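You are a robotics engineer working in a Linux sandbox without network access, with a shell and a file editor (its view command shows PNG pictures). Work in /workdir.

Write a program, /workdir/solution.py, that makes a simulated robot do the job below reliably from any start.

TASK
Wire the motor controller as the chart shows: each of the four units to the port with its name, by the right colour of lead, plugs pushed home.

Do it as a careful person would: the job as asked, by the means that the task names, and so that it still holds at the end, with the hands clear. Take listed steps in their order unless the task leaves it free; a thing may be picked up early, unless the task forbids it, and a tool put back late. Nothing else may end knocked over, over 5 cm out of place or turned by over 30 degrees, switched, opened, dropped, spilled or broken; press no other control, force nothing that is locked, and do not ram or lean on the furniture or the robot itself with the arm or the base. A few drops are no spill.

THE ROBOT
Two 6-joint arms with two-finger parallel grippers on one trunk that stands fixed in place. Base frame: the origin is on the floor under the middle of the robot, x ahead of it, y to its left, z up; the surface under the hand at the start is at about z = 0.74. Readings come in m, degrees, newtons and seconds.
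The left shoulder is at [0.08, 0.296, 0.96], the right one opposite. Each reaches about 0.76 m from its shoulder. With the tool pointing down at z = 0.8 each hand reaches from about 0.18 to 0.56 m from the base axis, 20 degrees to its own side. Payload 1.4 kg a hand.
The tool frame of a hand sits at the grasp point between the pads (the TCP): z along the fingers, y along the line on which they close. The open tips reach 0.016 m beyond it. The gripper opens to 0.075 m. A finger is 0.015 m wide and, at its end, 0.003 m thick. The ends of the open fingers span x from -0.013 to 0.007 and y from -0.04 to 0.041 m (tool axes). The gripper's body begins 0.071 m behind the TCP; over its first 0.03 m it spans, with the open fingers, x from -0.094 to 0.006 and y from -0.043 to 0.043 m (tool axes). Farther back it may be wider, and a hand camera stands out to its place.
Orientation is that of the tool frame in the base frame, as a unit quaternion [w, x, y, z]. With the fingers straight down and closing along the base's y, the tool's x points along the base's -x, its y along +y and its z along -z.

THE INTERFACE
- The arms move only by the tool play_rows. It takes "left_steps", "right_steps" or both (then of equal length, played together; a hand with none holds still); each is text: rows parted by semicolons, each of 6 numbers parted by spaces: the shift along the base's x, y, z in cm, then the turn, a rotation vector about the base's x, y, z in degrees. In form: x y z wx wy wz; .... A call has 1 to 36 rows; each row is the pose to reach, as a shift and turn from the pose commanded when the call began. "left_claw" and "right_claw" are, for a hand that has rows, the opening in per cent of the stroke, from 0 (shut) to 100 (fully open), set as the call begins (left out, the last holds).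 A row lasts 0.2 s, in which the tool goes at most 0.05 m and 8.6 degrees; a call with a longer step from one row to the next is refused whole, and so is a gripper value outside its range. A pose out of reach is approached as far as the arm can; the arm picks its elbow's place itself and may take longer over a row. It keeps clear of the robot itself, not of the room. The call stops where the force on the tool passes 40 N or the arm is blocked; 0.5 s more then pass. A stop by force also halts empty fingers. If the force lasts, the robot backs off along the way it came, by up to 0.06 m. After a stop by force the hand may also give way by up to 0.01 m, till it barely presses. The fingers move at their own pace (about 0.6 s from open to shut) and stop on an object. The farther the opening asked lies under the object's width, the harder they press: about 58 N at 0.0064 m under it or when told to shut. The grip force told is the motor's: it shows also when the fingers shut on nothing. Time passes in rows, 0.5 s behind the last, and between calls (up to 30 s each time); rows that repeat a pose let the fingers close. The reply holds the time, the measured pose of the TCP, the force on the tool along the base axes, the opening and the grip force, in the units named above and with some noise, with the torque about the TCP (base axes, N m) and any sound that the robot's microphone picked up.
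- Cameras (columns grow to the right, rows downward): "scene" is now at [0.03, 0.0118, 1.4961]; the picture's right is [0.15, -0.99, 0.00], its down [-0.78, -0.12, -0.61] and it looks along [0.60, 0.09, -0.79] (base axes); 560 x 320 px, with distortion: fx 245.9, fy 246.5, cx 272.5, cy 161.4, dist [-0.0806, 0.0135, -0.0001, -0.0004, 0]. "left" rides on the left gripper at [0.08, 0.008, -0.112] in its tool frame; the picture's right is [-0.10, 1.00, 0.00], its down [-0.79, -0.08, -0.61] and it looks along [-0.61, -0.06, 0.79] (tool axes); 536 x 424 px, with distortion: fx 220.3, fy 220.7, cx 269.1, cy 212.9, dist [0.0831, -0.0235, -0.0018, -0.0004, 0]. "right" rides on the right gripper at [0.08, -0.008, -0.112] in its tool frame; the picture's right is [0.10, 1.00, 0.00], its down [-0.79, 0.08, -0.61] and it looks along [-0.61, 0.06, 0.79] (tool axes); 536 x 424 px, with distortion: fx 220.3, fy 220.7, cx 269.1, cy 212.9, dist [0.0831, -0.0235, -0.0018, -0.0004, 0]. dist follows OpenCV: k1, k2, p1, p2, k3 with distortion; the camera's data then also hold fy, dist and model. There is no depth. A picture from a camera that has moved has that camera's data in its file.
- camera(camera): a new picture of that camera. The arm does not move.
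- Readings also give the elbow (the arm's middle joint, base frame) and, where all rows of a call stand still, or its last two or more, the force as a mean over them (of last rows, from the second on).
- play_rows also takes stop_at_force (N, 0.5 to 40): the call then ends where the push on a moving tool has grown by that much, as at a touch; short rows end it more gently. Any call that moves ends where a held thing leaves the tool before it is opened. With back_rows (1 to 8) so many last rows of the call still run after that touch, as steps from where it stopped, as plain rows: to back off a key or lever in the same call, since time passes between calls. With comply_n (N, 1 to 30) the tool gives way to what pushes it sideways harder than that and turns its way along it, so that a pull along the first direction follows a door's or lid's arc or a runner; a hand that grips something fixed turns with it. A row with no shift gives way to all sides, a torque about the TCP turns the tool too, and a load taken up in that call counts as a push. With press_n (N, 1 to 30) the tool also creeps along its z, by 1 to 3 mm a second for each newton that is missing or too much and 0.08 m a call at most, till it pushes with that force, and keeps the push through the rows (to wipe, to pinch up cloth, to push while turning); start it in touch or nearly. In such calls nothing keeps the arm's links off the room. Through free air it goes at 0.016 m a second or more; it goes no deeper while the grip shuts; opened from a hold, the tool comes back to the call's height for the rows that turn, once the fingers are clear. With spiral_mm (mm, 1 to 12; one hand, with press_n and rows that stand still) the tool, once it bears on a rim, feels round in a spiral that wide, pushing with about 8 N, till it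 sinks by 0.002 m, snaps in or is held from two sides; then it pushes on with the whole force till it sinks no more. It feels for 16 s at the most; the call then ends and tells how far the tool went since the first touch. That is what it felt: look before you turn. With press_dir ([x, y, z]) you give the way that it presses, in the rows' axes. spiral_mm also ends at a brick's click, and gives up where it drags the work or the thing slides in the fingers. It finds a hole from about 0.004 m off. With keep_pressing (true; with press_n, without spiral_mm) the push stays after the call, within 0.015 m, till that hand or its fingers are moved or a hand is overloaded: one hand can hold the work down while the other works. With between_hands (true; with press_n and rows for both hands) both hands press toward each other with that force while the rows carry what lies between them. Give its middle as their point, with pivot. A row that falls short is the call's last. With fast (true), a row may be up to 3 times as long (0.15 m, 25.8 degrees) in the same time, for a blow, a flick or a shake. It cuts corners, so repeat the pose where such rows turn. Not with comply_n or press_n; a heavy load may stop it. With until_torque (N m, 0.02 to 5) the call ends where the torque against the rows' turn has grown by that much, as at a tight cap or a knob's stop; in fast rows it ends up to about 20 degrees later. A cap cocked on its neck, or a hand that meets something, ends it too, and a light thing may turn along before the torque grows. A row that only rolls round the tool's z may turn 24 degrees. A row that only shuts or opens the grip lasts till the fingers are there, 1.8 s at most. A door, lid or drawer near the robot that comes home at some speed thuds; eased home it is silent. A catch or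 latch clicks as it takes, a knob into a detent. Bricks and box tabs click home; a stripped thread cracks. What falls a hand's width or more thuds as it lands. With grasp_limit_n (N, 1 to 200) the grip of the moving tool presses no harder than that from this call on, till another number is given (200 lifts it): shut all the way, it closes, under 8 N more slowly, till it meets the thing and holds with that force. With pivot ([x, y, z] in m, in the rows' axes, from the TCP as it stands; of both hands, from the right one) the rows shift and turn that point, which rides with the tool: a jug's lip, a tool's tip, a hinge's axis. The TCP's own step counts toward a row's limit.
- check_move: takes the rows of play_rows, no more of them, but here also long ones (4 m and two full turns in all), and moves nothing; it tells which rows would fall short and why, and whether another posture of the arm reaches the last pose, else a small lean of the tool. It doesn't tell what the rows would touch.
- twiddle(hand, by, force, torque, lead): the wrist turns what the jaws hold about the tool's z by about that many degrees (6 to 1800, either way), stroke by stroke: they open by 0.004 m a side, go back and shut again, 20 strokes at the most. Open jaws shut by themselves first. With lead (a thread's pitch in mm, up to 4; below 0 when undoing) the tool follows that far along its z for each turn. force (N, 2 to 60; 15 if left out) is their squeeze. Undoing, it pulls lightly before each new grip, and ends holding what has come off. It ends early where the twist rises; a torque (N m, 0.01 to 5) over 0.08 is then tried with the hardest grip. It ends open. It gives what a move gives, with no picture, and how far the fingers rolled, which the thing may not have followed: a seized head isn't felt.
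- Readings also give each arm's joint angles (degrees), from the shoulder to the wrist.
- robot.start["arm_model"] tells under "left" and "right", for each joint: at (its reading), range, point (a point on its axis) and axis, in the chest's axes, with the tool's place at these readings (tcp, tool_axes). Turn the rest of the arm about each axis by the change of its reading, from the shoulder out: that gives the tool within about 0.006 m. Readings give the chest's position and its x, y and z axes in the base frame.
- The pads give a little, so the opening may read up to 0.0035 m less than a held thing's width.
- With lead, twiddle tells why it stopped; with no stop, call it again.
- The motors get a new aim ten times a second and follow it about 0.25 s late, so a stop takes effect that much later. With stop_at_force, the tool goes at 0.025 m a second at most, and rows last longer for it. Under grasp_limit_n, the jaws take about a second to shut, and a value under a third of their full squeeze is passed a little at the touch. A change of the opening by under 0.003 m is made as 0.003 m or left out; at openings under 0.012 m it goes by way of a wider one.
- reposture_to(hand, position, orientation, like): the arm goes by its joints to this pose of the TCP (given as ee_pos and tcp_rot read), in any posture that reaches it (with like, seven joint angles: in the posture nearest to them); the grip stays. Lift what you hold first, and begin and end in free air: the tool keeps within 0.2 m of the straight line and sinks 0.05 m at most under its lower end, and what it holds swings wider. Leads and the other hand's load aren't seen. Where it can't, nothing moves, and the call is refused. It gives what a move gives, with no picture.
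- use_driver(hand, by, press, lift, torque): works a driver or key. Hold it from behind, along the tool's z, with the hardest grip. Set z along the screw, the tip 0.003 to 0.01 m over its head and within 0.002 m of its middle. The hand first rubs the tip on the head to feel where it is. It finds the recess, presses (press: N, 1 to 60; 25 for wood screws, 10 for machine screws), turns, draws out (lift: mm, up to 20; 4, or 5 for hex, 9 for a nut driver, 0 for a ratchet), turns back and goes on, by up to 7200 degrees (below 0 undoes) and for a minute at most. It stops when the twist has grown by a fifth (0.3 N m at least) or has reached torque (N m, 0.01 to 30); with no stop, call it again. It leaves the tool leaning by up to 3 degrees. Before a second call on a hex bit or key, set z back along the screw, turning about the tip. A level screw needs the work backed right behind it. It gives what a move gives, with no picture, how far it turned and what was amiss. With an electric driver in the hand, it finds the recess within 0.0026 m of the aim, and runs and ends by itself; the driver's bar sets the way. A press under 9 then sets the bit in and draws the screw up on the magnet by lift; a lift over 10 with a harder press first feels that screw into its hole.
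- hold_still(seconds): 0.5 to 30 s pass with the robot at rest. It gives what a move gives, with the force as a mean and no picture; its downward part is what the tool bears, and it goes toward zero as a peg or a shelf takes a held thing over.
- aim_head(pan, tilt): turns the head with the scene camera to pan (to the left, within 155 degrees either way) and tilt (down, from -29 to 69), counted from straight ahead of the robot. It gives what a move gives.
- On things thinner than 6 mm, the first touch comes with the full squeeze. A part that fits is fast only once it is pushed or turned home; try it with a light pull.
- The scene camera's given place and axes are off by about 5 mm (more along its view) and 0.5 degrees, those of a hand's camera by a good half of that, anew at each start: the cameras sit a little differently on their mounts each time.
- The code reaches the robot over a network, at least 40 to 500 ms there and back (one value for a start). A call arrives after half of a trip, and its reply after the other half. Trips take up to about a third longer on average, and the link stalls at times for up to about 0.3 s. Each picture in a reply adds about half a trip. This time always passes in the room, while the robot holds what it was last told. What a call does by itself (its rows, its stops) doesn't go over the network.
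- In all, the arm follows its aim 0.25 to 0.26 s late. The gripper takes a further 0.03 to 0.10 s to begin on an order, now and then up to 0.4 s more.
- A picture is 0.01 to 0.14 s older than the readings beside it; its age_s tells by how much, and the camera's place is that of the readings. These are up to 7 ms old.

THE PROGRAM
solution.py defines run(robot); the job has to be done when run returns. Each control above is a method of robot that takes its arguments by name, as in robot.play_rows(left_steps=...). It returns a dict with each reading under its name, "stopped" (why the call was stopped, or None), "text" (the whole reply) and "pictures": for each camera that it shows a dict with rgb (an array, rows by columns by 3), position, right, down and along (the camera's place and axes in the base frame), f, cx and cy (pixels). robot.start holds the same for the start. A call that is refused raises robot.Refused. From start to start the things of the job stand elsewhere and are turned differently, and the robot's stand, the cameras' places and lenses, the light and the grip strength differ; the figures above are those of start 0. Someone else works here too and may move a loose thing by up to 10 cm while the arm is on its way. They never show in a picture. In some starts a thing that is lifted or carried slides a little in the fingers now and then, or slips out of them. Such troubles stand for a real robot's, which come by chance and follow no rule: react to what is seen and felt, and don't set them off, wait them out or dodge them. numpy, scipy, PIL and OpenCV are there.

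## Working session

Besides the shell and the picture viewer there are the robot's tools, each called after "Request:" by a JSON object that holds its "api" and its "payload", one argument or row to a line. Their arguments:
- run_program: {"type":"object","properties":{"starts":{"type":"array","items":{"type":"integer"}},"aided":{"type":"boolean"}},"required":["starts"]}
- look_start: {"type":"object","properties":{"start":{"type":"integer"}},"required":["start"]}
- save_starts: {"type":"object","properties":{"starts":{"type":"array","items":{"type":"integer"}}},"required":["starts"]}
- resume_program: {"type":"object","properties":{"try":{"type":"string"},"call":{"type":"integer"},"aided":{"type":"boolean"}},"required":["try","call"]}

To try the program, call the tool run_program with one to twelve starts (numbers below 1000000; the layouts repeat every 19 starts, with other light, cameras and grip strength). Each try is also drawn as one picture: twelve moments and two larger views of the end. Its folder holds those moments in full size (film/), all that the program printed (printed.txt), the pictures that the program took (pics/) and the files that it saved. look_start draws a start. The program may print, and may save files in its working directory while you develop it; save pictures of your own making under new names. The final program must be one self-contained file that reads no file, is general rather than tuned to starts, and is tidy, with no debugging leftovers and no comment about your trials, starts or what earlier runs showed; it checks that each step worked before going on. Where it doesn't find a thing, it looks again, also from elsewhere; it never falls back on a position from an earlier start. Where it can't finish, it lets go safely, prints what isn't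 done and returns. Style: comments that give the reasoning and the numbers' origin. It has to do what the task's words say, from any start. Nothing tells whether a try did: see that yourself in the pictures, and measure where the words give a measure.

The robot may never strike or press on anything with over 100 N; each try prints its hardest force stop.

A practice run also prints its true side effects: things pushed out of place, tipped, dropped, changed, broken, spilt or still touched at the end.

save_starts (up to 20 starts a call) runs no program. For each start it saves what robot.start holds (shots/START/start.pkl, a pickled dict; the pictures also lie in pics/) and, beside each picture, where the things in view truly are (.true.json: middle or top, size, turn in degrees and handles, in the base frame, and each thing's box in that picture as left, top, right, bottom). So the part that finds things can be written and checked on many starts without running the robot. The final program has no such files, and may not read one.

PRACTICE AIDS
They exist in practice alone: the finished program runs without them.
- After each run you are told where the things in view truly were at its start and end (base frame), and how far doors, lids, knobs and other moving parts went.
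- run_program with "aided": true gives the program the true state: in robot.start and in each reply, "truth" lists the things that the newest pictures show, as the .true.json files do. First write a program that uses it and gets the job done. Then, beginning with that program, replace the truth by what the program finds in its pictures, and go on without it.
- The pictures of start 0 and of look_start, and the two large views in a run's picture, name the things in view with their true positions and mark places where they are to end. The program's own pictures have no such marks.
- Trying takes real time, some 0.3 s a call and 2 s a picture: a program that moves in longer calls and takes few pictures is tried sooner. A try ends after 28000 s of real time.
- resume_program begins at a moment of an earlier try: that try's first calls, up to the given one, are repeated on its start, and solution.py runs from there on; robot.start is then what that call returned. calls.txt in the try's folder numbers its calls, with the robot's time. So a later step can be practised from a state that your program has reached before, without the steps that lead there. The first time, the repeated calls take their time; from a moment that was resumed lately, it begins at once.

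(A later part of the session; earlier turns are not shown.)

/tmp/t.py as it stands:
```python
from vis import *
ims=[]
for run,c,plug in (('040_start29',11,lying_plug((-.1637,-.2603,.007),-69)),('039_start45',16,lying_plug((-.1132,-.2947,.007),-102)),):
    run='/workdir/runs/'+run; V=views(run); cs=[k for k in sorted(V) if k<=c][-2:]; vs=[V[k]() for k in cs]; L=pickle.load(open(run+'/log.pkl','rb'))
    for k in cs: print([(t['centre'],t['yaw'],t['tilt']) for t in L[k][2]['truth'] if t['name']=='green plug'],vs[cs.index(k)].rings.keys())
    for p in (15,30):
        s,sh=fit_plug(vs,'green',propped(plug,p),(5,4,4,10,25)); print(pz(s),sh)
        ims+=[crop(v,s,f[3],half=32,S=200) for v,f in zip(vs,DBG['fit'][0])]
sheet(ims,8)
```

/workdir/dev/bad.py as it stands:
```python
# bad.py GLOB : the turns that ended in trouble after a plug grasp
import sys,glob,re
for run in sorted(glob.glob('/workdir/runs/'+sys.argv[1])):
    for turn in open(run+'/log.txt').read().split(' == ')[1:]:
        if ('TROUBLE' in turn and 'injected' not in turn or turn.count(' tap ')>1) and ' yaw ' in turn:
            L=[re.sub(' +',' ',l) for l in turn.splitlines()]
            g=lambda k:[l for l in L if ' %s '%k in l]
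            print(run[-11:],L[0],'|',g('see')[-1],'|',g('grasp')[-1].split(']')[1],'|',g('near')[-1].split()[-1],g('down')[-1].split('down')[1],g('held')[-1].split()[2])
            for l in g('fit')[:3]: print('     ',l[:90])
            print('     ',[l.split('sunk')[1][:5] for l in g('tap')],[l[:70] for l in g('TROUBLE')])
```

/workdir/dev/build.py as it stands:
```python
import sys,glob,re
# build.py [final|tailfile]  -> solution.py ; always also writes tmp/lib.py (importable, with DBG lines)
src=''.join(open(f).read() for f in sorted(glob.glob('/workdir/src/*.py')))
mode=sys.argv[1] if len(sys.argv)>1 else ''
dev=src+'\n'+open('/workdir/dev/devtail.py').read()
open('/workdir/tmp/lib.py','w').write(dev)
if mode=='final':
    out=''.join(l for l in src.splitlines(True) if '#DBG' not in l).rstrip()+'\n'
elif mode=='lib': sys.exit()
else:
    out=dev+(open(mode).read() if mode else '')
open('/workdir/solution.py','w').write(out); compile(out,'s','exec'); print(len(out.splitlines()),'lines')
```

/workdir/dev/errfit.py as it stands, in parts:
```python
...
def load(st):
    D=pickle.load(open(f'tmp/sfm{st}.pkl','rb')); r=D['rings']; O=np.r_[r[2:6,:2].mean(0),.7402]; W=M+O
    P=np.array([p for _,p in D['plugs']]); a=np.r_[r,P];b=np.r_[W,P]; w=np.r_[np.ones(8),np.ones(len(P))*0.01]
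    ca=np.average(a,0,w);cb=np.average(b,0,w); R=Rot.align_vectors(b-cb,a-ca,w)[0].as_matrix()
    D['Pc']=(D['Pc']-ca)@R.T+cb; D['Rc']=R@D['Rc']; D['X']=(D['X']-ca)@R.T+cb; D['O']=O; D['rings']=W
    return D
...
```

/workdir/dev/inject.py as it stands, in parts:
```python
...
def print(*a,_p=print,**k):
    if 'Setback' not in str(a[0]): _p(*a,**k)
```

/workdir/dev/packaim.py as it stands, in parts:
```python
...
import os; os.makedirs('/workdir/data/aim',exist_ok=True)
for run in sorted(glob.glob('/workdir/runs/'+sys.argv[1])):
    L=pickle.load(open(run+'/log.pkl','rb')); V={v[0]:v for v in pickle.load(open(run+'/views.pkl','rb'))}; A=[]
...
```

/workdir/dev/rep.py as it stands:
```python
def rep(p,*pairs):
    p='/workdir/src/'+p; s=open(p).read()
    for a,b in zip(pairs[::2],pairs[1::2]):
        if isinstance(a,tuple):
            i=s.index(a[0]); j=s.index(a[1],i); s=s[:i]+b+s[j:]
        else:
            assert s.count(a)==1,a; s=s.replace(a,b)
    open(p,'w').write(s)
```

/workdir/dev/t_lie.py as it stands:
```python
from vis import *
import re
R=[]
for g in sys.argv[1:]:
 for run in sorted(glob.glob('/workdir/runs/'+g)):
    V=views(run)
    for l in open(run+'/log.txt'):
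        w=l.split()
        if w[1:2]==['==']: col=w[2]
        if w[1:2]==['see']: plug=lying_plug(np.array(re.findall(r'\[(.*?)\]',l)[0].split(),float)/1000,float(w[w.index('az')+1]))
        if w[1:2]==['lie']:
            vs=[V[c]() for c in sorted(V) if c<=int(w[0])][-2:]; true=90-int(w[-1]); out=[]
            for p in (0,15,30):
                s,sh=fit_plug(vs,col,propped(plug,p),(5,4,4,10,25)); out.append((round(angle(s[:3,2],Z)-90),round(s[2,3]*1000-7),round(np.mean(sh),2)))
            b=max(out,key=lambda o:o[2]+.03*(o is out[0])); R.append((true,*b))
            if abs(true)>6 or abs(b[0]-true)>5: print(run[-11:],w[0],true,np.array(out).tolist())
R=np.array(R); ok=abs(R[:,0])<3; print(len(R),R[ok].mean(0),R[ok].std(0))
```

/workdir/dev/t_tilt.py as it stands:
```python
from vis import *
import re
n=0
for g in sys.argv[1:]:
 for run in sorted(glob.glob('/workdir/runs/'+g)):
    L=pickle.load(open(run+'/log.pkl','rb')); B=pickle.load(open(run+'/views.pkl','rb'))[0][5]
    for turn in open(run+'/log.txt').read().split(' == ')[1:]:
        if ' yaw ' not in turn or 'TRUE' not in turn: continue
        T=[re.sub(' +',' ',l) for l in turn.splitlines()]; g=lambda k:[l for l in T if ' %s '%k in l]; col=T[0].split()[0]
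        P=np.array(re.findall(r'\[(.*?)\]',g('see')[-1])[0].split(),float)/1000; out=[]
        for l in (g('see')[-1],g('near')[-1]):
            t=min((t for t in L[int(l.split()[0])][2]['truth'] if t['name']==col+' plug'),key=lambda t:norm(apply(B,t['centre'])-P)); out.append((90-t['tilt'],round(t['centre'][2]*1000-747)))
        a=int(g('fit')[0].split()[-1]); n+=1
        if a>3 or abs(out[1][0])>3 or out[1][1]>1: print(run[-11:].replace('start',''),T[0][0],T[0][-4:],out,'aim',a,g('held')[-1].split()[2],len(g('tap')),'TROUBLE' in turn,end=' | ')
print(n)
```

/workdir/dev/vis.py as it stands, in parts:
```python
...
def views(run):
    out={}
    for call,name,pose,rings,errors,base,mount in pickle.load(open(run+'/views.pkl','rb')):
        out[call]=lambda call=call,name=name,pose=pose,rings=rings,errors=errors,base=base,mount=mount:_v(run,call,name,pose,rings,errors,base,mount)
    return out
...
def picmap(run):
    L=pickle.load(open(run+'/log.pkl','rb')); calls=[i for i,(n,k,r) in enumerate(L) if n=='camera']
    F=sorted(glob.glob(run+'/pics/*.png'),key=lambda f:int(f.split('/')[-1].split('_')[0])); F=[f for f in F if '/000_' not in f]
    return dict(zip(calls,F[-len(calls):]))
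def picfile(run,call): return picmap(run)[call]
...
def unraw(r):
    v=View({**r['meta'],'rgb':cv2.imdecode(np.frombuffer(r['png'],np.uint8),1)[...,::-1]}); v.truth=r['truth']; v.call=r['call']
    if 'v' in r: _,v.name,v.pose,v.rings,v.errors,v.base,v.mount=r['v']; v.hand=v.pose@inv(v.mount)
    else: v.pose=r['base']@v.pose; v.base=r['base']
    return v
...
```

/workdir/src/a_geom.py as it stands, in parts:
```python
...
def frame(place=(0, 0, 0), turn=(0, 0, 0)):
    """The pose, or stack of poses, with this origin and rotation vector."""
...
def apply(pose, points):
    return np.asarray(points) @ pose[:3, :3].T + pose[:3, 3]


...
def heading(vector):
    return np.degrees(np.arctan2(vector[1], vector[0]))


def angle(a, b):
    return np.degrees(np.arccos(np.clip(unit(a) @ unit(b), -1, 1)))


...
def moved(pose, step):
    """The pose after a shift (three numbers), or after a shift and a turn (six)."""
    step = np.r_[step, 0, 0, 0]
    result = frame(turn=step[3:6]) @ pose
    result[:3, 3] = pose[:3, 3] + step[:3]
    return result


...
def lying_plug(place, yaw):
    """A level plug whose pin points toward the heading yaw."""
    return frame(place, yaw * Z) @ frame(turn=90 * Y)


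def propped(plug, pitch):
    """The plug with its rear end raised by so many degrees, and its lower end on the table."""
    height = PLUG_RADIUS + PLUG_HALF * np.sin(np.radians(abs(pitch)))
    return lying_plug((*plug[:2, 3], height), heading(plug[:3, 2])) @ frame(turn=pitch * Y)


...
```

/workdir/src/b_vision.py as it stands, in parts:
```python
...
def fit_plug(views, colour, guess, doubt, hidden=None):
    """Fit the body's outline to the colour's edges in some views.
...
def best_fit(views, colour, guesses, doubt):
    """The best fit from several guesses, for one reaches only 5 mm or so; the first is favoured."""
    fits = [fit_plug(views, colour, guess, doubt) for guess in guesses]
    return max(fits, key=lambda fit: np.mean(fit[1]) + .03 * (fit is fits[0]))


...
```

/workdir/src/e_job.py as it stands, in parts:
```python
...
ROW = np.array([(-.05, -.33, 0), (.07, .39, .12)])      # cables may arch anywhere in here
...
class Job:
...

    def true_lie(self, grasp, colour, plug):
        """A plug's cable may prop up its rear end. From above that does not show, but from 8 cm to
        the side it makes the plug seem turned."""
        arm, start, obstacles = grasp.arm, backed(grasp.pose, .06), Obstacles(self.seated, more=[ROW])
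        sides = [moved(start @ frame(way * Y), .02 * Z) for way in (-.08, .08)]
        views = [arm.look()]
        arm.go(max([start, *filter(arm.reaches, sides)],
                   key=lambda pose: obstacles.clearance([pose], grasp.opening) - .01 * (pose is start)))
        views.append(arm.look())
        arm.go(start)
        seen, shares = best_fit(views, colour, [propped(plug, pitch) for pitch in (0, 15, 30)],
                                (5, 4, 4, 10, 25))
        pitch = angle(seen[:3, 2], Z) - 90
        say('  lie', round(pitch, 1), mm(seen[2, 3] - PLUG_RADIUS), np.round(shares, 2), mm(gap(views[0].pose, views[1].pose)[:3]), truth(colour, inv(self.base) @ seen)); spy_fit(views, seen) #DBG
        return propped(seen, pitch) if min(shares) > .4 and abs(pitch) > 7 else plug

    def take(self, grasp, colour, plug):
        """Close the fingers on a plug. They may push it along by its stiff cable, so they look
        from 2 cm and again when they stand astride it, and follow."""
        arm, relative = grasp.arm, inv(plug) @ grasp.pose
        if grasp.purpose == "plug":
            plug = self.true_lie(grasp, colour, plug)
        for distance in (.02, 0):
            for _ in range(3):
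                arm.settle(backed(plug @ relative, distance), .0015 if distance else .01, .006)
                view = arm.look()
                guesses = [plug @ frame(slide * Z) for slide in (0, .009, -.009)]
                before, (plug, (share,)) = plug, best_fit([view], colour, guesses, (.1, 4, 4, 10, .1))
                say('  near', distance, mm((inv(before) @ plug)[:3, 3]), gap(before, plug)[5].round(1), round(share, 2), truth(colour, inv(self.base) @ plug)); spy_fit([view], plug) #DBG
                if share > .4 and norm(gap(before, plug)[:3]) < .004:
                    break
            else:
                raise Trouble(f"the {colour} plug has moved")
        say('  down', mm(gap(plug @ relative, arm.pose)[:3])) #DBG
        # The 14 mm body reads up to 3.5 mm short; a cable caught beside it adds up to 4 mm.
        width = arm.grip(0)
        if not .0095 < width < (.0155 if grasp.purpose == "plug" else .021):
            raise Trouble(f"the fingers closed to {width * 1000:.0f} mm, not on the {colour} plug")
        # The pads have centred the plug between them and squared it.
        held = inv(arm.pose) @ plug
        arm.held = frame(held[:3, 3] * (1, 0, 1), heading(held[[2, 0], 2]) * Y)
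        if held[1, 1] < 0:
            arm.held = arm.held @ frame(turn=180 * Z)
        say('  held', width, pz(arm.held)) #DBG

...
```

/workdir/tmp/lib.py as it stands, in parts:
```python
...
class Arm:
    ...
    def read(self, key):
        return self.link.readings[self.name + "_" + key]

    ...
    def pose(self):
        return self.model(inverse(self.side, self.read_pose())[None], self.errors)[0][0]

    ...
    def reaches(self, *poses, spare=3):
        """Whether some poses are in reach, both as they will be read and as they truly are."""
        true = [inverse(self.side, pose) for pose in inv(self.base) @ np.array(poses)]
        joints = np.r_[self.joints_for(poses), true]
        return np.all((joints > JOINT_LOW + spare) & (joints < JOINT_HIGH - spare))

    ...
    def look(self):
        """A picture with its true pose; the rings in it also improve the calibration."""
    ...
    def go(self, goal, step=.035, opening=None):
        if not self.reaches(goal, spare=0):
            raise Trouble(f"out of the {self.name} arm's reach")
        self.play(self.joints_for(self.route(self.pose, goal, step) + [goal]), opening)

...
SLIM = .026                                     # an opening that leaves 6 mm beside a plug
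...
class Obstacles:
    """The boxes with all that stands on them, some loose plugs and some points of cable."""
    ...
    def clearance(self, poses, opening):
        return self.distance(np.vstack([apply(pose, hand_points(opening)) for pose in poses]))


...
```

View /workdir/tmp/a.png

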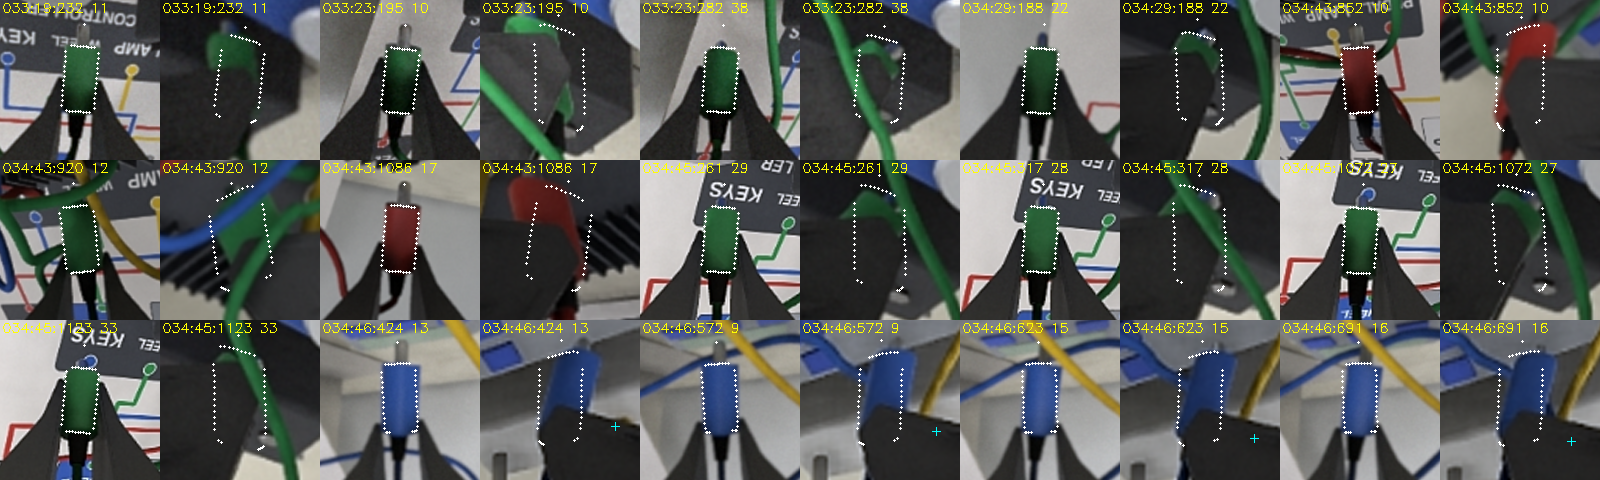

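```bash
cd /workdir/dev && python - < /tmp/t.py
```

```text
[([0.55, -0.045, 0.808], 156.0, 90), ([0.369, -0.297, 0.753], 16.0, 64)] dict_keys([])
[([0.55, -0.045, 0.808], 156.0, 90), ([0.369, -0.297, 0.753], 16.0, 64)] dict_keys([])
[-163.4 -258.3   11.7] az -73 el -6.2 [np.float64(0.8780487804878049), np.float64(0.6829268292682927)]
[-163.3 -258.8   10. ] az -74 el -36.2 [np.float64(0.926829268292683), np.float64(0.9534883720930233)]
[([0.533, -0.016, 0.816], -34.0, 1), ([0.42, -0.283, 0.753], 165.0, 63)] dict_keys([2, 3])
[([0.533, -0.016, 0.816], -34.0, 1), ([0.42, -0.283, 0.753], 165.0, 63)] dict_keys([2])
[-112.8 -293.9   11. ] az -102 el -27.8 [np.float64(0.9743589743589743), np.float64(0.9285714285714286)]
[-112.8 -293.8   11.2] az -102 el -26.4 [np.float64(0.9743589743589743), np.float64(0.9047619047619048)]
```

View /workdir/tmp/a.png

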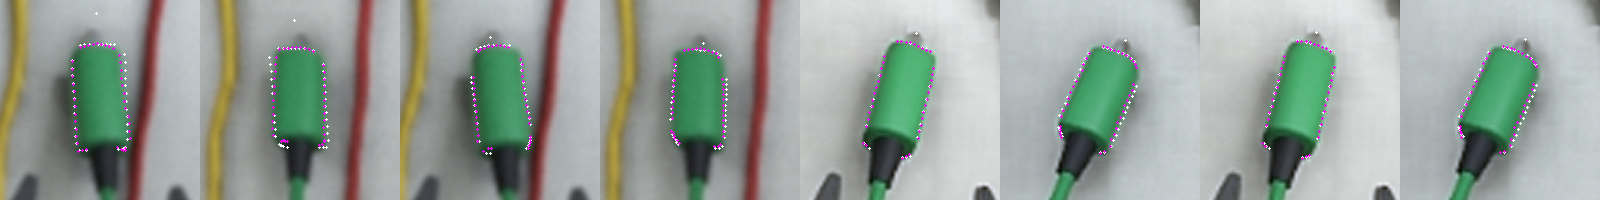

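```bash
cd /workdir/dev && cat > /tmp/ed.py <<'E'
from rep import rep
rep('e_job.py',
('    def true_lie(self','        seen, shares = best_fit'),'''    def true_lie(self, arm, colour, plug):
        """A plug's cable may prop up its rear end. From above that does not show, but from the side
        it makes the plug seem turned."""
        start, views, obstacles = arm.pose, [arm.look()], Obstacles(self.seated, more=[ROW])
        sides = [moved(start, way * plug[:3, 1] + .015 * Z) for way in (.12, -.12, .08, -.08)]
        sides = [pose for pose in sides if arm.reaches(pose) and obstacles.clearance([pose], SLIM) > .01]
        if not sides:
            return plug
        arm.go(min(sides, key=lambda pose: pose[0, 3]))         # away from the arching cables
        views.append(arm.look())
        arm.go(start)
''',
'self.true_lie(grasp, colour, plug)','self.true_lie(arm, colour, plug)')
E
python - < /tmp/ed.py; python build.py
```

```text
1527 lines
```

Request:
{"api": "run_program", "payload": {
  "starts": [57,58,59,60,61,62,63,64,65,66],
  "aided": true
}}

```text
start 57: the program ran to its end; ended at 685 s after 437 calls; force stops 0; side effects: none; picture: runs/042_start57/film.png
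truly, at the start (base frame, m): yellow lead middle [0.403, 0.141, 0.743]; yellow plug middle [0.409, 0.405, 0.747], turned 171.0 degrees; yellow plug middle [0.397, -0.124, 0.747], turned 7.0 degrees; red lead middle [0.354, -0.012, 0.743]; red plug middle [0.3, 0.245, 0.747], turned 30.0 degrees; red plug middle [0.38, -0.275, 0.747], turned 176.0 degrees; blue lead middle [0.332, 0.069, 0.744]; blue plug middle [0.328, 0.33, 0.747], turned 14.0 degrees; blue plug middle [0.355, -0.186, 0.747], turned -161.0 degrees; green lead middle [0.451, -0.026, 0.743]; green plug middle [0.437, 0.238, 0.747], turned 13.0 degrees; green plug middle [0.483, -0.286, 0.747], turned 96.0 degrees
truly, at the end (base frame, m): yellow lead middle [0.602, 0.237, 0.878]; yellow plug middle [0.528, 0.36, 0.79], turned 8.0 degrees; yellow plug middle [0.533, 0.086, 0.815], turned -149.0 degrees; red lead middle [0.573, -0.059, 0.884]; red plug middle [0.533, 0.138, 0.815], turned -18.0 degrees; red plug middle [0.527, -0.23, 0.805], turned 125.0 degrees; blue lead middle [0.507, 0.126, 0.8]; blue plug middle [0.527, 0.257, 0.785], turned 4.0 degrees; blue plug middle [0.533, -0.018, 0.815], turned -149.0 degrees; green lead middle [0.53, -0.076, 0.809]; green plug middle [0.528, -0.13, 0.795], turned -168.0 degrees
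All eight plugs are home.

start 58: the program ran to its end; ended at 754 s after 410 calls; force stops 0; side effects: none; picture: runs/042_start58/film.png
truly, at the start (base frame, m): yellow lead middle [0.384, 0.02, 0.743]; yellow plug middle [0.389, 0.285, 0.747], turned 170.0 degrees; yellow plug middle [0.381, -0.245, 0.747], turned 10.0 degrees; red lead middle [0.304, 0.082, 0.743]; red plug middle [0.33, 0.346, 0.747], turned 104.0 degrees; red plug middle [0.28, -0.182, 0.747], turned 4.0 degrees; blue lead middle [0.353, 0.168, 0.743]; blue plug middle [0.347, 0.431, 0.747], turned 12.0 degrees; blue plug middle [0.302, -0.088, 0.747], turned 147.0 degrees; green lead middle [0.419, 0.088, 0.743]; green plug middle [0.421, 0.353, 0.747], turned 7.0 degrees; green plug middle [0.416, -0.177, 0.747], turned 7.0 degrees; wiring chart middle [0.753, 0.136, 0.873], turned -90.0 degrees
truly, at the end (base frame, m): yellow lead middle [0.603, 0.23, 0.879]; yellow plug middle [0.528, 0.36, 0.79], turned -23.0 degrees; yellow plug middle [0.533, 0.086, 0.815], turned -149.0 degrees; red lead middle [0.57, -0.06, 0.89]; red plug middle [0.533, 0.138, 0.815], turned -17.0 degrees; red plug middle [0.527, -0.23, 0.805], turned 163.0 degrees; blue lead middle [0.503, 0.099, 0.814]; blue plug middle [0.527, 0.257, 0.785], turned 3.0 degrees; blue plug middle [0.533, -0.018, 0.815], turned 135.0 degrees; green lead middle [0.552, 0.009, 0.839]; green plug middle [0.533, 0.034, 0.815], turned -28.0 degrees; green plug middle [0.527, -0.13, 0.795], turned 13.0 degrees
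All eight plugs are home.

start 59: the program ran to its end; ended at 861 s after 411 calls; force stops 0; side effects: none; picture: runs/042_start59/film.png
truly, at the start (base frame, m): yellow lead middle [0.408, -0.102, 0.743]; yellow plug middle [0.396, 0.162, 0.747], turned 174.0 degrees; yellow plug middle [0.42, -0.367, 0.747], turned 11.0 degrees; red lead middle [0.314, -0.152, 0.743]; red plug middle [0.296, 0.112, 0.747], turned 176.0 degrees; red plug middle [0.333, -0.416, 0.747], turned 12.0 degrees; blue lead middle [0.354, -0.022, 0.743]; blue plug middle [0.347, 0.242, 0.747], turned 10.0 degrees; blue plug middle [0.363, -0.287, 0.747], turned 174.0 degrees; green lead middle [0.428, 0.007, 0.743]; green plug middle [0.415, 0.272, 0.747], turned 11.0 degrees; green plug middle [0.441, -0.257, 0.747], turned 11.0 degrees
truly, at the end (base frame, m): yellow lead middle [0.536, 0.081, 0.828]; yellow plug middle [0.527, 0.26, 0.79], turned 178.0 degrees; yellow plug middle [0.533, -0.014, 0.815], turned -156.0 degrees; red lead middle [0.513, -0.14, 0.857]; red plug middle [0.533, 0.037, 0.816], turned 111.0 degrees; red plug middle [0.527, -0.33, 0.805], turned 176.0 degrees; blue lead middle [0.505, 0.024, 0.8]; blue plug middle [0.527, 0.157, 0.785], turned 15.0 degrees; blue plug middle [0.533, -0.118, 0.815], turned -158.0 degrees; green lead middle [0.55, -0.089, 0.84]; green plug middle [0.527, -0.23, 0.795], turned 17.0 degrees
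All eight plugs are home.

start 60: the program ran to its end; ended at 859 s after 433 calls; force stops 0; side effects: none; picture: runs/042_start60/film.png
truly, at the start (base frame, m): yellow lead middle [0.389, -0.062, 0.744]; yellow plug middle [0.465, 0.188, 0.75], turned -14.0 degrees; yellow plug middle [0.364, -0.324, 0.747], turned 169.0 degrees; red lead middle [0.308, 0.052, 0.743]; red plug middle [0.316, 0.317, 0.747], turned 170.0 degrees; red plug middle [0.302, -0.213, 0.747], turned 7.0 degrees; blue lead middle [0.397, -0.048, 0.744]; blue plug middle [0.358, 0.211, 0.747], turned 173.0 degrees; blue plug middle [0.427, -0.309, 0.747], turned 13.0 degrees; green lead middle [0.419, 0.097, 0.743]; green plug middle [0.406, 0.362, 0.747], turned 11.0 degrees; green plug middle [0.431, -0.167, 0.747], turned 11.0 degrees
truly, at the end (base frame, m): yellow lead middle [0.497, 0.145, 0.798]; yellow plug middle [0.527, 0.31, 0.79], turned 66.0 degrees; yellow plug middle [0.533, 0.036, 0.815], turned -63.0 degrees; red lead middle [0.581, -0.106, 0.874]; red plug middle [0.533, 0.088, 0.815], turned -25.0 degrees; red plug middle [0.527, -0.28, 0.805], turned 174.0 degrees; blue lead middle [0.565, 0.08, 0.835]; blue plug middle [0.527, 0.207, 0.785], turned -3.0 degrees; blue plug middle [0.533, -0.068, 0.815], turned -154.0 degrees; green lead middle [0.5, -0.036, 0.81]; green plug middle [0.533, -0.016, 0.815], turned -35.0 degrees; green plug middle [0.527, -0.18, 0.795], turned 62.0 degrees
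All eight plugs are home.

start 61: the program ran to its end; ended at 1516 s after 863 calls; force stops 0; side effects: none; picture: runs/042_start61/film.png
truly, at the start (base frame, m): yellow lead middle [0.412, -0.041, 0.747]; yellow plug middle [0.457, 0.198, 0.748], turned 15.0 degrees; yellow plug middle [0.362, -0.281, 0.747], turned -162.0 degrees; red lead middle [0.384, -0.047, 0.743]; red plug middle [0.341, 0.21, 0.747], turned 6.0 degrees; red plug middle [0.43, -0.304, 0.747], turned 14.0 degrees; blue lead middle [0.459, 0.189, 0.743]; blue plug middle [0.456, 0.453, 0.747], turned 9.0 degrees; blue plug middle [0.463, -0.076, 0.747], turned 173.0 degrees; green lead middle [0.416, 0.075, 0.743]; green plug middle [0.397, 0.339, 0.747], turned 15.0 degrees; green plug middle [0.435, -0.189, 0.747], turned 12.0 degrees
truly, at the end (base frame, m): yellow lead middle [0.527, 0.165, 0.82]; yellow plug middle [0.527, 0.36, 0.79], turned -172.0 degrees; yellow plug middle [0.533, 0.086, 0.815], turned 119.0 degrees; red lead middle [0.577, -0.059, 0.877]; red plug middle [0.533, 0.138, 0.815], turned -17.0 degrees; red plug middle [0.527, -0.23, 0.805], turned 109.0 degrees; blue lead middle [0.5, 0.139, 0.827]; blue plug middle [0.526, 0.257, 0.786], turned -6.0 degrees; blue plug middle [0.533, -0.018, 0.815], turned -87.0 degrees; green lead middle [0.511, -0.018, 0.812]; green plug middle [0.533, 0.034, 0.815], turned -28.0 degrees; green plug middle [0.527, -0.13, 0.795], turned -71.0 degrees
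Setback: the plug does not snap into the LAMP unit.
Setback: the fingers closed to 3 mm, not on the blue plug.
Setback: stopped in row 1 (right hand): the held thing left the tool; the commanded pose is now the measured one.
Setback: the fingers closed to 0 mm, not on the blue cable.
All eight plugs are home.

start 62: the program ran to its end; ended at 879 s after 487 calls; force stops 0; side effects: none; picture: runs/042_start62/film.png
truly, at the start (base frame, m): yellow lead middle [0.387, -0.095, 0.743]; yellow plug middle [0.421, 0.168, 0.747], turned 164.0 degrees; yellow plug middle [0.353, -0.358, 0.747], turned 1.0 degrees; red lead middle [0.305, -0.09, 0.743]; red plug middle [0.338, 0.173, 0.747], turned 1.0 degrees; red plug middle [0.272, -0.353, 0.747], turned 165.0 degrees; blue lead middle [0.378, 0.05, 0.743]; blue plug middle [0.403, 0.313, 0.747], turned 5.0 degrees; blue plug middle [0.308, -0.202, 0.747], turned 145.0 degrees; green lead middle [0.45, 0.106, 0.743]; green plug middle [0.463, 0.371, 0.747], turned 5.0 degrees; green plug middle [0.437, -0.158, 0.747], turned 5.0 degrees
truly, at the end (base frame, m): yellow lead middle [0.532, 0.13, 0.832]; yellow plug middle [0.527, 0.31, 0.79], turned 176.0 degrees; yellow plug middle [0.533, 0.036, 0.815], turned -152.0 degrees; red lead middle [0.583, -0.09, 0.873]; red plug middle [0.534, 0.088, 0.816], turned 6.0 degrees; red plug middle [0.527, -0.28, 0.805], turned -177.0 degrees; blue lead middle [0.501, 0.076, 0.799]; blue plug middle [0.528, 0.207, 0.785], turned -11.0 degrees; blue plug middle [0.533, -0.068, 0.815], turned -153.0 degrees; green lead middle [0.496, -0.084, 0.804]; green plug middle [0.533, -0.016, 0.815], turned -33.0 degrees; green plug middle [0.527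, -0.18, 0.795], turned -174.0 degrees
All eight plugs are home.

start 63: the program ran to its end; ended at 840 s after 449 calls; force stops 0; side effects: none; picture: runs/042_start63/film.png
truly, at the start (base frame, m): yellow lead middle [0.42, -0.125, 0.743]; yellow plug middle [0.472, 0.134, 0.747], turned 143.0 degrees; yellow plug middle [0.368, -0.385, 0.747], turned -3.0 degrees; red lead middle [0.346, -0.048, 0.743]; red plug middle [0.329, 0.216, 0.747], turned 176.0 degrees; red plug middle [0.368, -0.312, 0.747], turned 12.0 degrees; blue lead middle [0.356, 0.118, 0.744]; blue plug middle [0.343, 0.381, 0.747], turned 9.0 degrees; blue plug middle [0.322, -0.139, 0.747], turned -22.0 degrees; green lead middle [0.428, 0.089, 0.743]; green plug middle [0.436, 0.354, 0.747], turned 6.0 degrees; green plug middle [0.423, -0.175, 0.747], turned 179.0 degrees
truly, at the end (base frame, m): yellow lead middle [0.487, 0.141, 0.81]; yellow plug middle [0.527, 0.31, 0.79], turned -89.0 degrees; yellow plug middle [0.533, 0.036, 0.815], turned -153.0 degrees; red lead middle [0.576, -0.107, 0.887]; red plug middle [0.533, 0.088, 0.815], turned -23.0 degrees; red plug middle [0.527, -0.28, 0.805], turned 153.0 degrees; blue lead middle [0.603, 0.059, 0.849]; blue plug middle [0.527, 0.207, 0.786], turned -10.0 degrees; blue plug middle [0.533, -0.068, 0.815], turned 117.0 degrees; green lead middle [0.547, -0.032, 0.84]; green plug middle [0.533, -0.016, 0.815], turned -31.0 degrees; green plug middle [0.527, -0.18, 0.795], turned 119.0 degrees
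All eight plugs are home.

start 64: the program ran to its end; ended at 743 s after 461 calls; force stops 0; side effects: none; picture: runs/042_start64/film.png
truly, at the start (base frame, m): yellow lead middle [0.396, -0.068, 0.744]; yellow plug middle [0.447, 0.19, 0.747], turned -15.0 degrees; yellow plug middle [0.376, -0.331, 0.747], turned 170.0 degrees; red lead middle [0.287, 0.035, 0.743]; red plug middle [0.29, 0.299, 0.747], turned 36.0 degrees; red plug middle [0.286, -0.23, 0.747], turned 168.0 degrees; blue lead middle [0.388, 0.097, 0.744]; blue plug middle [0.398, 0.354, 0.747], turned -177.0 degrees; blue plug middle [0.269, -0.121, 0.747], turned -51.0 degrees; green lead middle [0.426, -0.009, 0.743]; green plug middle [0.423, 0.255, 0.747], turned 9.0 degrees; green plug middle [0.429, -0.274, 0.747], turned 9.0 degrees
truly, at the end (base frame, m): yellow lead middle [0.499, 0.122, 0.805]; yellow plug middle [0.527, 0.309, 0.791], turned 91.0 degrees; yellow plug middle [0.533, 0.035, 0.816], turned -149.0 degrees; red lead middle [0.58, -0.108, 0.874]; red plug middle [0.533, 0.088, 0.815], turned -24.0 degrees; red plug middle [0.527, -0.28, 0.805], turned 174.0 degrees; blue lead middle [0.506, 0.067, 0.814]; blue plug middle [0.527, 0.207, 0.785], turned -3.0 degrees; blue plug middle [0.533, -0.068, 0.815], turned 109.0 degrees; green lead middle [0.498, -0.036, 0.809]; green plug middle [0.533, -0.016, 0.815], turned -34.0 degrees; green plug middle [0.527, -0.18, 0.795], turned 105.0 degrees
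All eight plugs are home.

start 65: the program ran to its end; ended at 803 s after 418 calls; force stops 0; side effects: none; picture: runs/042_start65/film.png
truly, at the start (base frame, m): yellow lead middle [0.399, -0.007, 0.743]; yellow plug middle [0.399, 0.258, 0.747], turned 172.0 degrees; yellow plug middle [0.4, -0.272, 0.747], turned 8.0 degrees; red lead middle [0.307, -0.066, 0.743]; red plug middle [0.283, 0.197, 0.747], turned 177.0 degrees; red plug middle [0.333, -0.33, 0.747], turned 14.0 degrees; blue lead middle [0.341, 0.112, 0.743]; blue plug middle [0.319, 0.376, 0.747], turned 13.0 degrees; blue plug middle [0.363, -0.152, 0.747], turned 177.0 degrees; green lead middle [0.428, 0.089, 0.743]; green plug middle [0.424, 0.353, 0.747], turned 9.0 degrees; green plug middle [0.432, -0.176, 0.747], turned 9.0 degrees
truly, at the end (base frame, m): yellow lead middle [0.597, 0.165, 0.835]; yellow plug middle [0.528, 0.31, 0.79], turned -79.0 degrees; yellow plug middle [0.533, 0.036, 0.815], turned -153.0 degrees; red lead middle [0.574, -0.109, 0.886]; red plug middle [0.533, 0.088, 0.815], turned -23.0 degrees; red plug middle [0.527, -0.28, 0.805], turned 151.0 degrees; blue lead middle [0.493, 0.062, 0.808]; blue plug middle [0.527, 0.207, 0.785], turned -11.0 degrees; blue plug middle [0.533, -0.068, 0.816], turned 146.0 degrees; green lead middle [0.547, -0.033, 0.84]; green plug middle [0.533, -0.016, 0.815], turned -32.0 degrees; green plug middle [0.527, -0.181, 0.795], turned 108.0 degrees
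All eight plugs are home.

start 66: the program ran to its end; ended at 787 s after 491 calls; force stops 0; side effects: none; picture: runs/042_start66/film.png
truly, at the start (base frame, m): yellow lead middle [0.413, -0.116, 0.743]; yellow plug middle [0.396, 0.148, 0.747], turned 176.0 degrees; yellow plug middle [0.431, -0.381, 0.747], turned 12.0 degrees; red lead middle [0.348, -0.086, 0.743]; red plug middle [0.324, 0.178, 0.747], turned 179.0 degrees; red plug middle [0.363, -0.35, 0.747], turned 11.0 degrees; blue lead middle [0.358, 0.056, 0.743]; blue plug middle [0.334, 0.32, 0.747], turned 13.0 degrees; blue plug middle [0.382, -0.208, 0.747], turned 177.0 degrees; green lead middle [0.459, 0.142, 0.743]; green plug middle [0.45, 0.406, 0.747], turned 10.0 degrees; green plug middle [0.469, -0.123, 0.747], turned 10.0 degrees
truly, at the end (base frame, m): yellow lead middle [0.537, 0.124, 0.832]; yellow plug middle [0.527, 0.31, 0.79], turned 61.0 degrees; yellow plug middle [0.533, 0.036, 0.815], turned -157.0 degrees; red lead middle [0.578, -0.111, 0.876]; red plug middle [0.533, 0.088, 0.815], turned -24.0 degrees; red plug middle [0.528, -0.28, 0.806], turned 98.0 degrees; blue lead middle [0.506, 0.076, 0.8]; blue plug middle [0.527, 0.207, 0.785], turned 19.0 degrees; blue plug middle [0.533, -0.068, 0.815], turned -155.0 degrees; green lead middle [0.533, -0.029, 0.835]; green plug middle [0.533, -0.016, 0.815], turned -33.0 degrees; green plug middle [0.527, -0.18, 0.795], turned -165.0 degrees
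All eight plugs are home.
```

```bash
cd /workdir/dev; cp ../tmp/final_v1.py ../solution.py; python tr.py '042*'; cat ../runs/042*/log.txt | grep HOME | awk '{printf "%.1f ",$3}' | tr ' ' '\n' | sort -n | tr '\n' ' '; echo; python t_lie.py '042*'; python bad.py '042*'; python t_tilt.py '042*'
```

```text
57 gp:t13 gu:L gu:t17 yp:t17 yu:t13 bp:t20 bu:t13 rp:t20 ru:t13 1212s
58 gp:t13 gu:t13 yp:t20 yu:t13 bu:t13 bp:t17 rp:t13 ru:t13 1282s
59 gp:t13 gu:t13 yp:t17 yu:t17 bp:t17 bu:t13 ru:t13 rp:t20 1396s
60 gp:t20 gu:t13 yp:t17 yu:L yu:t13 bp:t13 bu:t17 rp:t17 ru:t13 1496s
61 gp:t20 gu:t13 yp:t13 yu:L yu:t25!NOSNAP@253L yu: yu:t17 bu:t17 bp:!WIDTH@419 bp:D bp:!SLIP@508 bp: bp:D!WIDTH@608 bp:D rp:t13 ru:t13 bp:D bp:t23 2167s
62 gp:L gp:t17 gu:t13 yp:t17 yu:t13 bp:t13 bu:t13 ru:t13 rp:D rp:t17 1380s
63 gp:t20 gu:tt13 yp:t20 yu:L yu:t17 bu:t13 bp:t13 rp:t13 ru:t13 1463s
64 gp:L gp:t17 gu:t13 yp:t23 yu:t13 bu:t13 bp:tt13 rp:t13 ru:t13 1601s
65 gp:t17 gu:t17 yp:t17 yu:t13 bu:t13 bp:t13 rp:t23 ru:t13 1314s
66 gp:t17 gu:D gu:t17 yp:t17 yu:t13 bp:t20 bu:t13 rp:t20 ru:tt23 1386s
5.1 6.7 7.4 7.7 8.3 8.4 8.4 8.9 8.9 9.1 9.1 9.1 9.2 9.3 9.4 9.4 9.5 9.6 9.6 9.6 9.6 9.7 9.7 9.7 9.8 9.8 9.8 9.9 9.9 9.9 9.9 9.9 9.9 9.9 9.9 9.9 10.0 10.0 10.0 10.0 10.0 10.0 10.0 10.1 10.1 10.1 10.2 10.2 10.2 10.2 10.2 10.3 10.3 10.3 10.4 10.4 10.4 10.5 10.5 10.5 10.5 10.5 10.6 10.6 10.6 10.6 10.6 10.7 10.7 10.7 10.7 10.7 10.7 10.8 10.8 10.8 10.9 11.0 11.3 11.5 
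042_start58 203 0 [[7.0, -1.0, 0.87], [7.0, -1.0, 0.87], [7.0, -1.0, 0.87]]
042_start59 286 0 [[9.0, -2.0, 0.73], [8.0, -2.0, 0.72], [7.0, 0.0, 0.68]]
042_start60 116 0 [[6.0, -1.0, 0.92], [4.0, 0.0, 0.89], [5.0, 0.0, 0.84]]
042_start60 309 0 [[6.0, 0.0, 0.73], [7.0, 0.0, 0.74], [7.0, 0.0, 0.77]]
042_start61 221 0 [[7.0, 0.0, 0.7], [13.0, -1.0, 0.75], [15.0, -1.0, 0.72]]
042_start61 488 0 [[-2.0, 7.0, 0.77], [9.0, 2.0, 0.85], [9.0, 1.0, 0.85]]
042_start62 221 -1 [[5.0, 0.0, 0.99], [5.0, 0.0, 0.99], [6.0, 0.0, 1.0]]
042_start64 320 21 [[23.0, -8.0, 0.86], [23.0, -8.0, 0.85], [23.0, -8.0, 0.88]]
042_start64 422 0 [[6.0, -2.0, 0.86], [6.0, -2.0, 0.88], [6.0, -2.0, 0.89]]
042_start65 160 0 [[7.0, -2.0, 0.94], [7.0, -2.0, 0.93], [7.0, -2.0, 0.96]]
042_start65 207 0 [[6.0, 0.0, 0.93], [6.0, 0.0, 0.93], [6.0, 0.0, 0.94]]
042_start65 293 0 [[6.0, -2.0, 0.87], [5.0, -1.0, 0.88], [6.0, -2.0, 0.87]]
042_start65 383 0 [[9.0, -3.0, 0.7], [9.0, -3.0, 0.7], [7.0, -3.0, 0.73]]
042_start66 171 0 [[6.0, -1.0, 0.93], [7.0, -1.0, 0.92], [7.0, -1.0, 0.92]]
042_start66 262 0 [[6.0, -1.0, 0.85], [6.0, 0.0, 0.87], [6.0, -1.0, 0.86]]
80 [-0.0127  3.962  -1.2152  0.9316] [0.1118 2.0955 1.1547 0.0834]
042_start61 yellow LAMP unit | 216 see [-115.6 156.2 7.1] az 66 el -0.1 [0.56] |  az 66 el -58.0 | 90  [-0.1 -3. 0.1] 0.0141
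      233 fit [-0. -0.2 -0.2] [-0.1 -0. ] [0.64] TRUE [ 4. -0. -1.] tilt 14
      233 fit [1.7 0.1 0.2] [-0. -0.] [0.67 1. ] TRUE [ 2. -1. -0.] tilt 14
      233 fit [0.8 0.2 0.6] [-0.1 -5.7] [0.71 1. ] TRUE [ 2. -1. 0.] tilt 14
      [' 5.31'] ['253 TROUBLE the plug does not snap into the LAMP unit']
042_start61 blue KEYS port | 483 see [-167.6 -37. 7.1] az -83 el 0.0 [0.77] |  az -48 el -57.7 | 90  [-0.7 2.8 2.1] stopped
      500 fit [ 0. -1.1 0.7] [0.9 0. ] [0.64] TRUE [-1. -1. -0.] tilt 8
      500 fit [ 2.1 -0.4 0.3] [-0. -0.] [0.62 0.44] TRUE [-3. -2. -0.] tilt 8
      500 fit [-0.2 0. -0.1] [-0.1 -4.3] [0.62 0.64] TRUE [-2. -2. -0.] tilt 8
      [] ['508 TROUBLE stopped in row 1 (right hand): the held thing left the too']
042_start63 green WHEEL unit | 110 see [ -73.2 -170.4 7.1] az -77 el -0.1 [1.] |  az -65 el -57.1 | 90  [ 1.2 -0.1 -0.6] 0.014
      129 fit [-0. -0.2 0.6] [-0.2 -0. ] [0.79] TRUE [-9. -3. 0.] tilt 1
      129 fit [-4.6 0.2 -0.4] [-0.1 0. ] [0.83 0.25] TRUE [-4. -2. 0.] tilt 1
      129 fit [-2.3 -0. -1.1] [-0.2 11.7] [0.79 0.55] TRUE [-2. -1. -1.] tilt 1
      [' 0.95', ' None'] []
042_start64 blue KEYS port | 314 see [-193.7 -52.6 7. ] az -145 el 0.0 [0.93] |  az -145 el -58.0 | 58  [ 1.2 -1.1 4.1] 0.0151
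      334 fit [-0. -0. 1.] [-0.2 -0. ] [0.62] TRUE [-11. -9. 1.] tilt 9
      334 fit [-0.7 0.2 0.3] [-0.1 0. ] [0.62 0.48] TRUE [-11. -9. 2.] tilt 9
      334 fit [ 0. 0.1 -0.1] [-0.2 10. ] [0.85 0.76] TRUE [-10. -9. 2.] tilt 9
      [' 0.21', ' 7.34'] []
042_start66 red PEDAL unit | 436 see [-167.5 -302.4 7.1] az -107 el -0.1 [0.97] |  az -107 el -58.0 | 90  [-0.6 0.2 1.4] 0.0136
      453 fit [-0. -1. -0.6] [-0.6 0. ] [0.88] TRUE [2. 6. 1.] tilt 1
      453 fit [ 0.2 -0. -0.3] [-0.1 0. ] [0.86 0.72] TRUE [2. 6. 1.] tilt 1
      453 fit [-0.4 -0.1 -0.4] [-0.1 5.7] [0.83 1. ] TRUE [2. 6. 1.] tilt 1
      [' 2.83', ' 3.44'] []
042_61 y unit [(0, 1), (0, 1)] aim 14 0.0141 1 True | 042_61 b port [(0, 1), (0, 1)] aim 8 stopped 0 True | 042_64 b port [(32, 8), (32, 8)] aim 9 0.0151 2 False | 82
```

```bash
cd /workdir/dev && cat packaim.py | head -30; cat > packlie.py <<'E'
from vis import *
import re,os
os.makedirs('/workdir/data/lie',exist_ok=True)
for g in sys.argv[1:]:
 for run in sorted(glob.glob('/workdir/runs/'+g)):
    V={v[0]:v for v in pickle.load(open(run+'/views.pkl','rb'))}; L=pickle.load(open(run+'/log.pkl','rb')); out=[]; home=[]
    raw=lambda c:dict(meta=json.load(open(picfile(run,c)[:-3]+'json')),png=open(picfile(run,c),'rb').read(),truth=L[c][2].get('truth',[]),call=c,v=V[c])
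    for l in open(run+'/log.txt'):
        w=l.split()
        if w[1:2]==['==']: col=w[2]
        if w[1:2]==['see']: plug=lying_plug(np.array(re.findall(r'\[(.*?)\]',l)[0].split(),float)/1000,float(w[w.index('az')+1]))
        if w[1:2]==['lie'] and 'tilt' in w:
            out.append(dict(name=run[-11:].replace('_start',':')+':'+w[0],views=[raw(c) for c in [c for c in sorted(V) if c<=int(w[0])][-2:]],true=90-int(w[-1]),colour=col,plug=plug))
    pickle.dump(out,open('/workdir/data/lie/%s.pkl'%run.split('/')[-1],'wb'))
E
python packlie.py '039*' '04[012]*'; cat > t_lie.py <<'E'
from vis import *
R=[];N=[]
for f in sorted(glob.glob('/workdir/data/lie/*.pkl')):
  for a in pickle.load(open(f,'rb')):
    vs=[unraw(r) for r in a['views']]; col=a['colour']; plug=a['plug']
    s,sh=best_fit(vs,col,[propped(plug,p) for p in (0,25)],(5,4,4,10,25)); p0=angle(s[:3,2],Z)-90; row=[a['true'],p0]
    for d in ((20,4,4,15,.1),(20,4,4,15,25)):
        n=[]
        for v in vs:
            e=apply(inv(s),v.pose[:3,3]); g=s@frame(turn=(heading(-e))*Z)
            q,_=fit_plug([v],col,g,d); n.append(np.cross(q[:3,2],q[:3,3]-v.pose[:3,3]))
        ax=np.cross(*n); ax*=np.sign(ax@s[:3,2]); row.append(angle(ax,Z)-90)
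    R.append(row+[min(sh)]); N.append(a['name'])
R=np.array(R); ok=abs(R[:,0])<3; print(len(R),R[ok].mean(0),R[ok].std(0))
for n,r in zip(N,R):
    if abs(r[0])>3 or abs(r[1:4]).max()>7.5: print(n,r.round(1))
E
python t_lie.py
```

```text
# packaim.py GLOB : the two views of each aim -> data/aim/<run>.pkl
from vis import *
import os; os.makedirs('/workdir/data/aim',exist_ok=True)
for run in sorted(glob.glob('/workdir/runs/'+sys.argv[1])):
    L=pickle.load(open(run+'/log.pkl','rb')); V={v[0]:v for v in pickle.load(open(run+'/views.pkl','rb'))}; A=[]
    def raw(c):
        f=picfile(run,c); return dict(meta=json.load(open(f[:-3]+'json')),png=open(f,'rb').read(),truth=L[c][2].get('truth',[]),call=c,v=V[c])
    for l in open(run+'/log.txt'):
        w=l.split()
        if len(w)>1 and w[1]=='ring':
            c=int(w[0]); job,ex=job_at(run,c); arm=job.arms[ex[2]=='right']
            A.append(dict(name=run.split('/')[-1].replace('_start',':')+':%d'%c,views=[raw(c-1),raw(c)],hand=arm.pose,held=arm.held,mount=arm.mount,colour=ex[0],socket=ex[1],taps=0))
        if len(w)>1 and w[1]=='tap': A[-1]['taps']+=1
    pickle.dump(A,open('/workdir/data/aim/%s.pkl'%run.split('/')[-1],'wb'))
83 [-0.0125  3.9212 -0.6147 -0.4254  0.8938] [0.1111 1.8103 0.8062 0.7455 0.1179]
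039:45:16 [27.  26.2 26.5 25.7  0.9]
040:29:11 [26.  35.1 26.7 26.5  0.9]
042:59:286 [ 0.   8.7 -1.   0.3  0.7]
042:61:488 [0.  9.5 1.2 0.9 0.7]
042:64:320 [21.  22.7 17.  14.2  0.8]
042:65:383 [0.  8.5 1.6 0.8 0.7]
```

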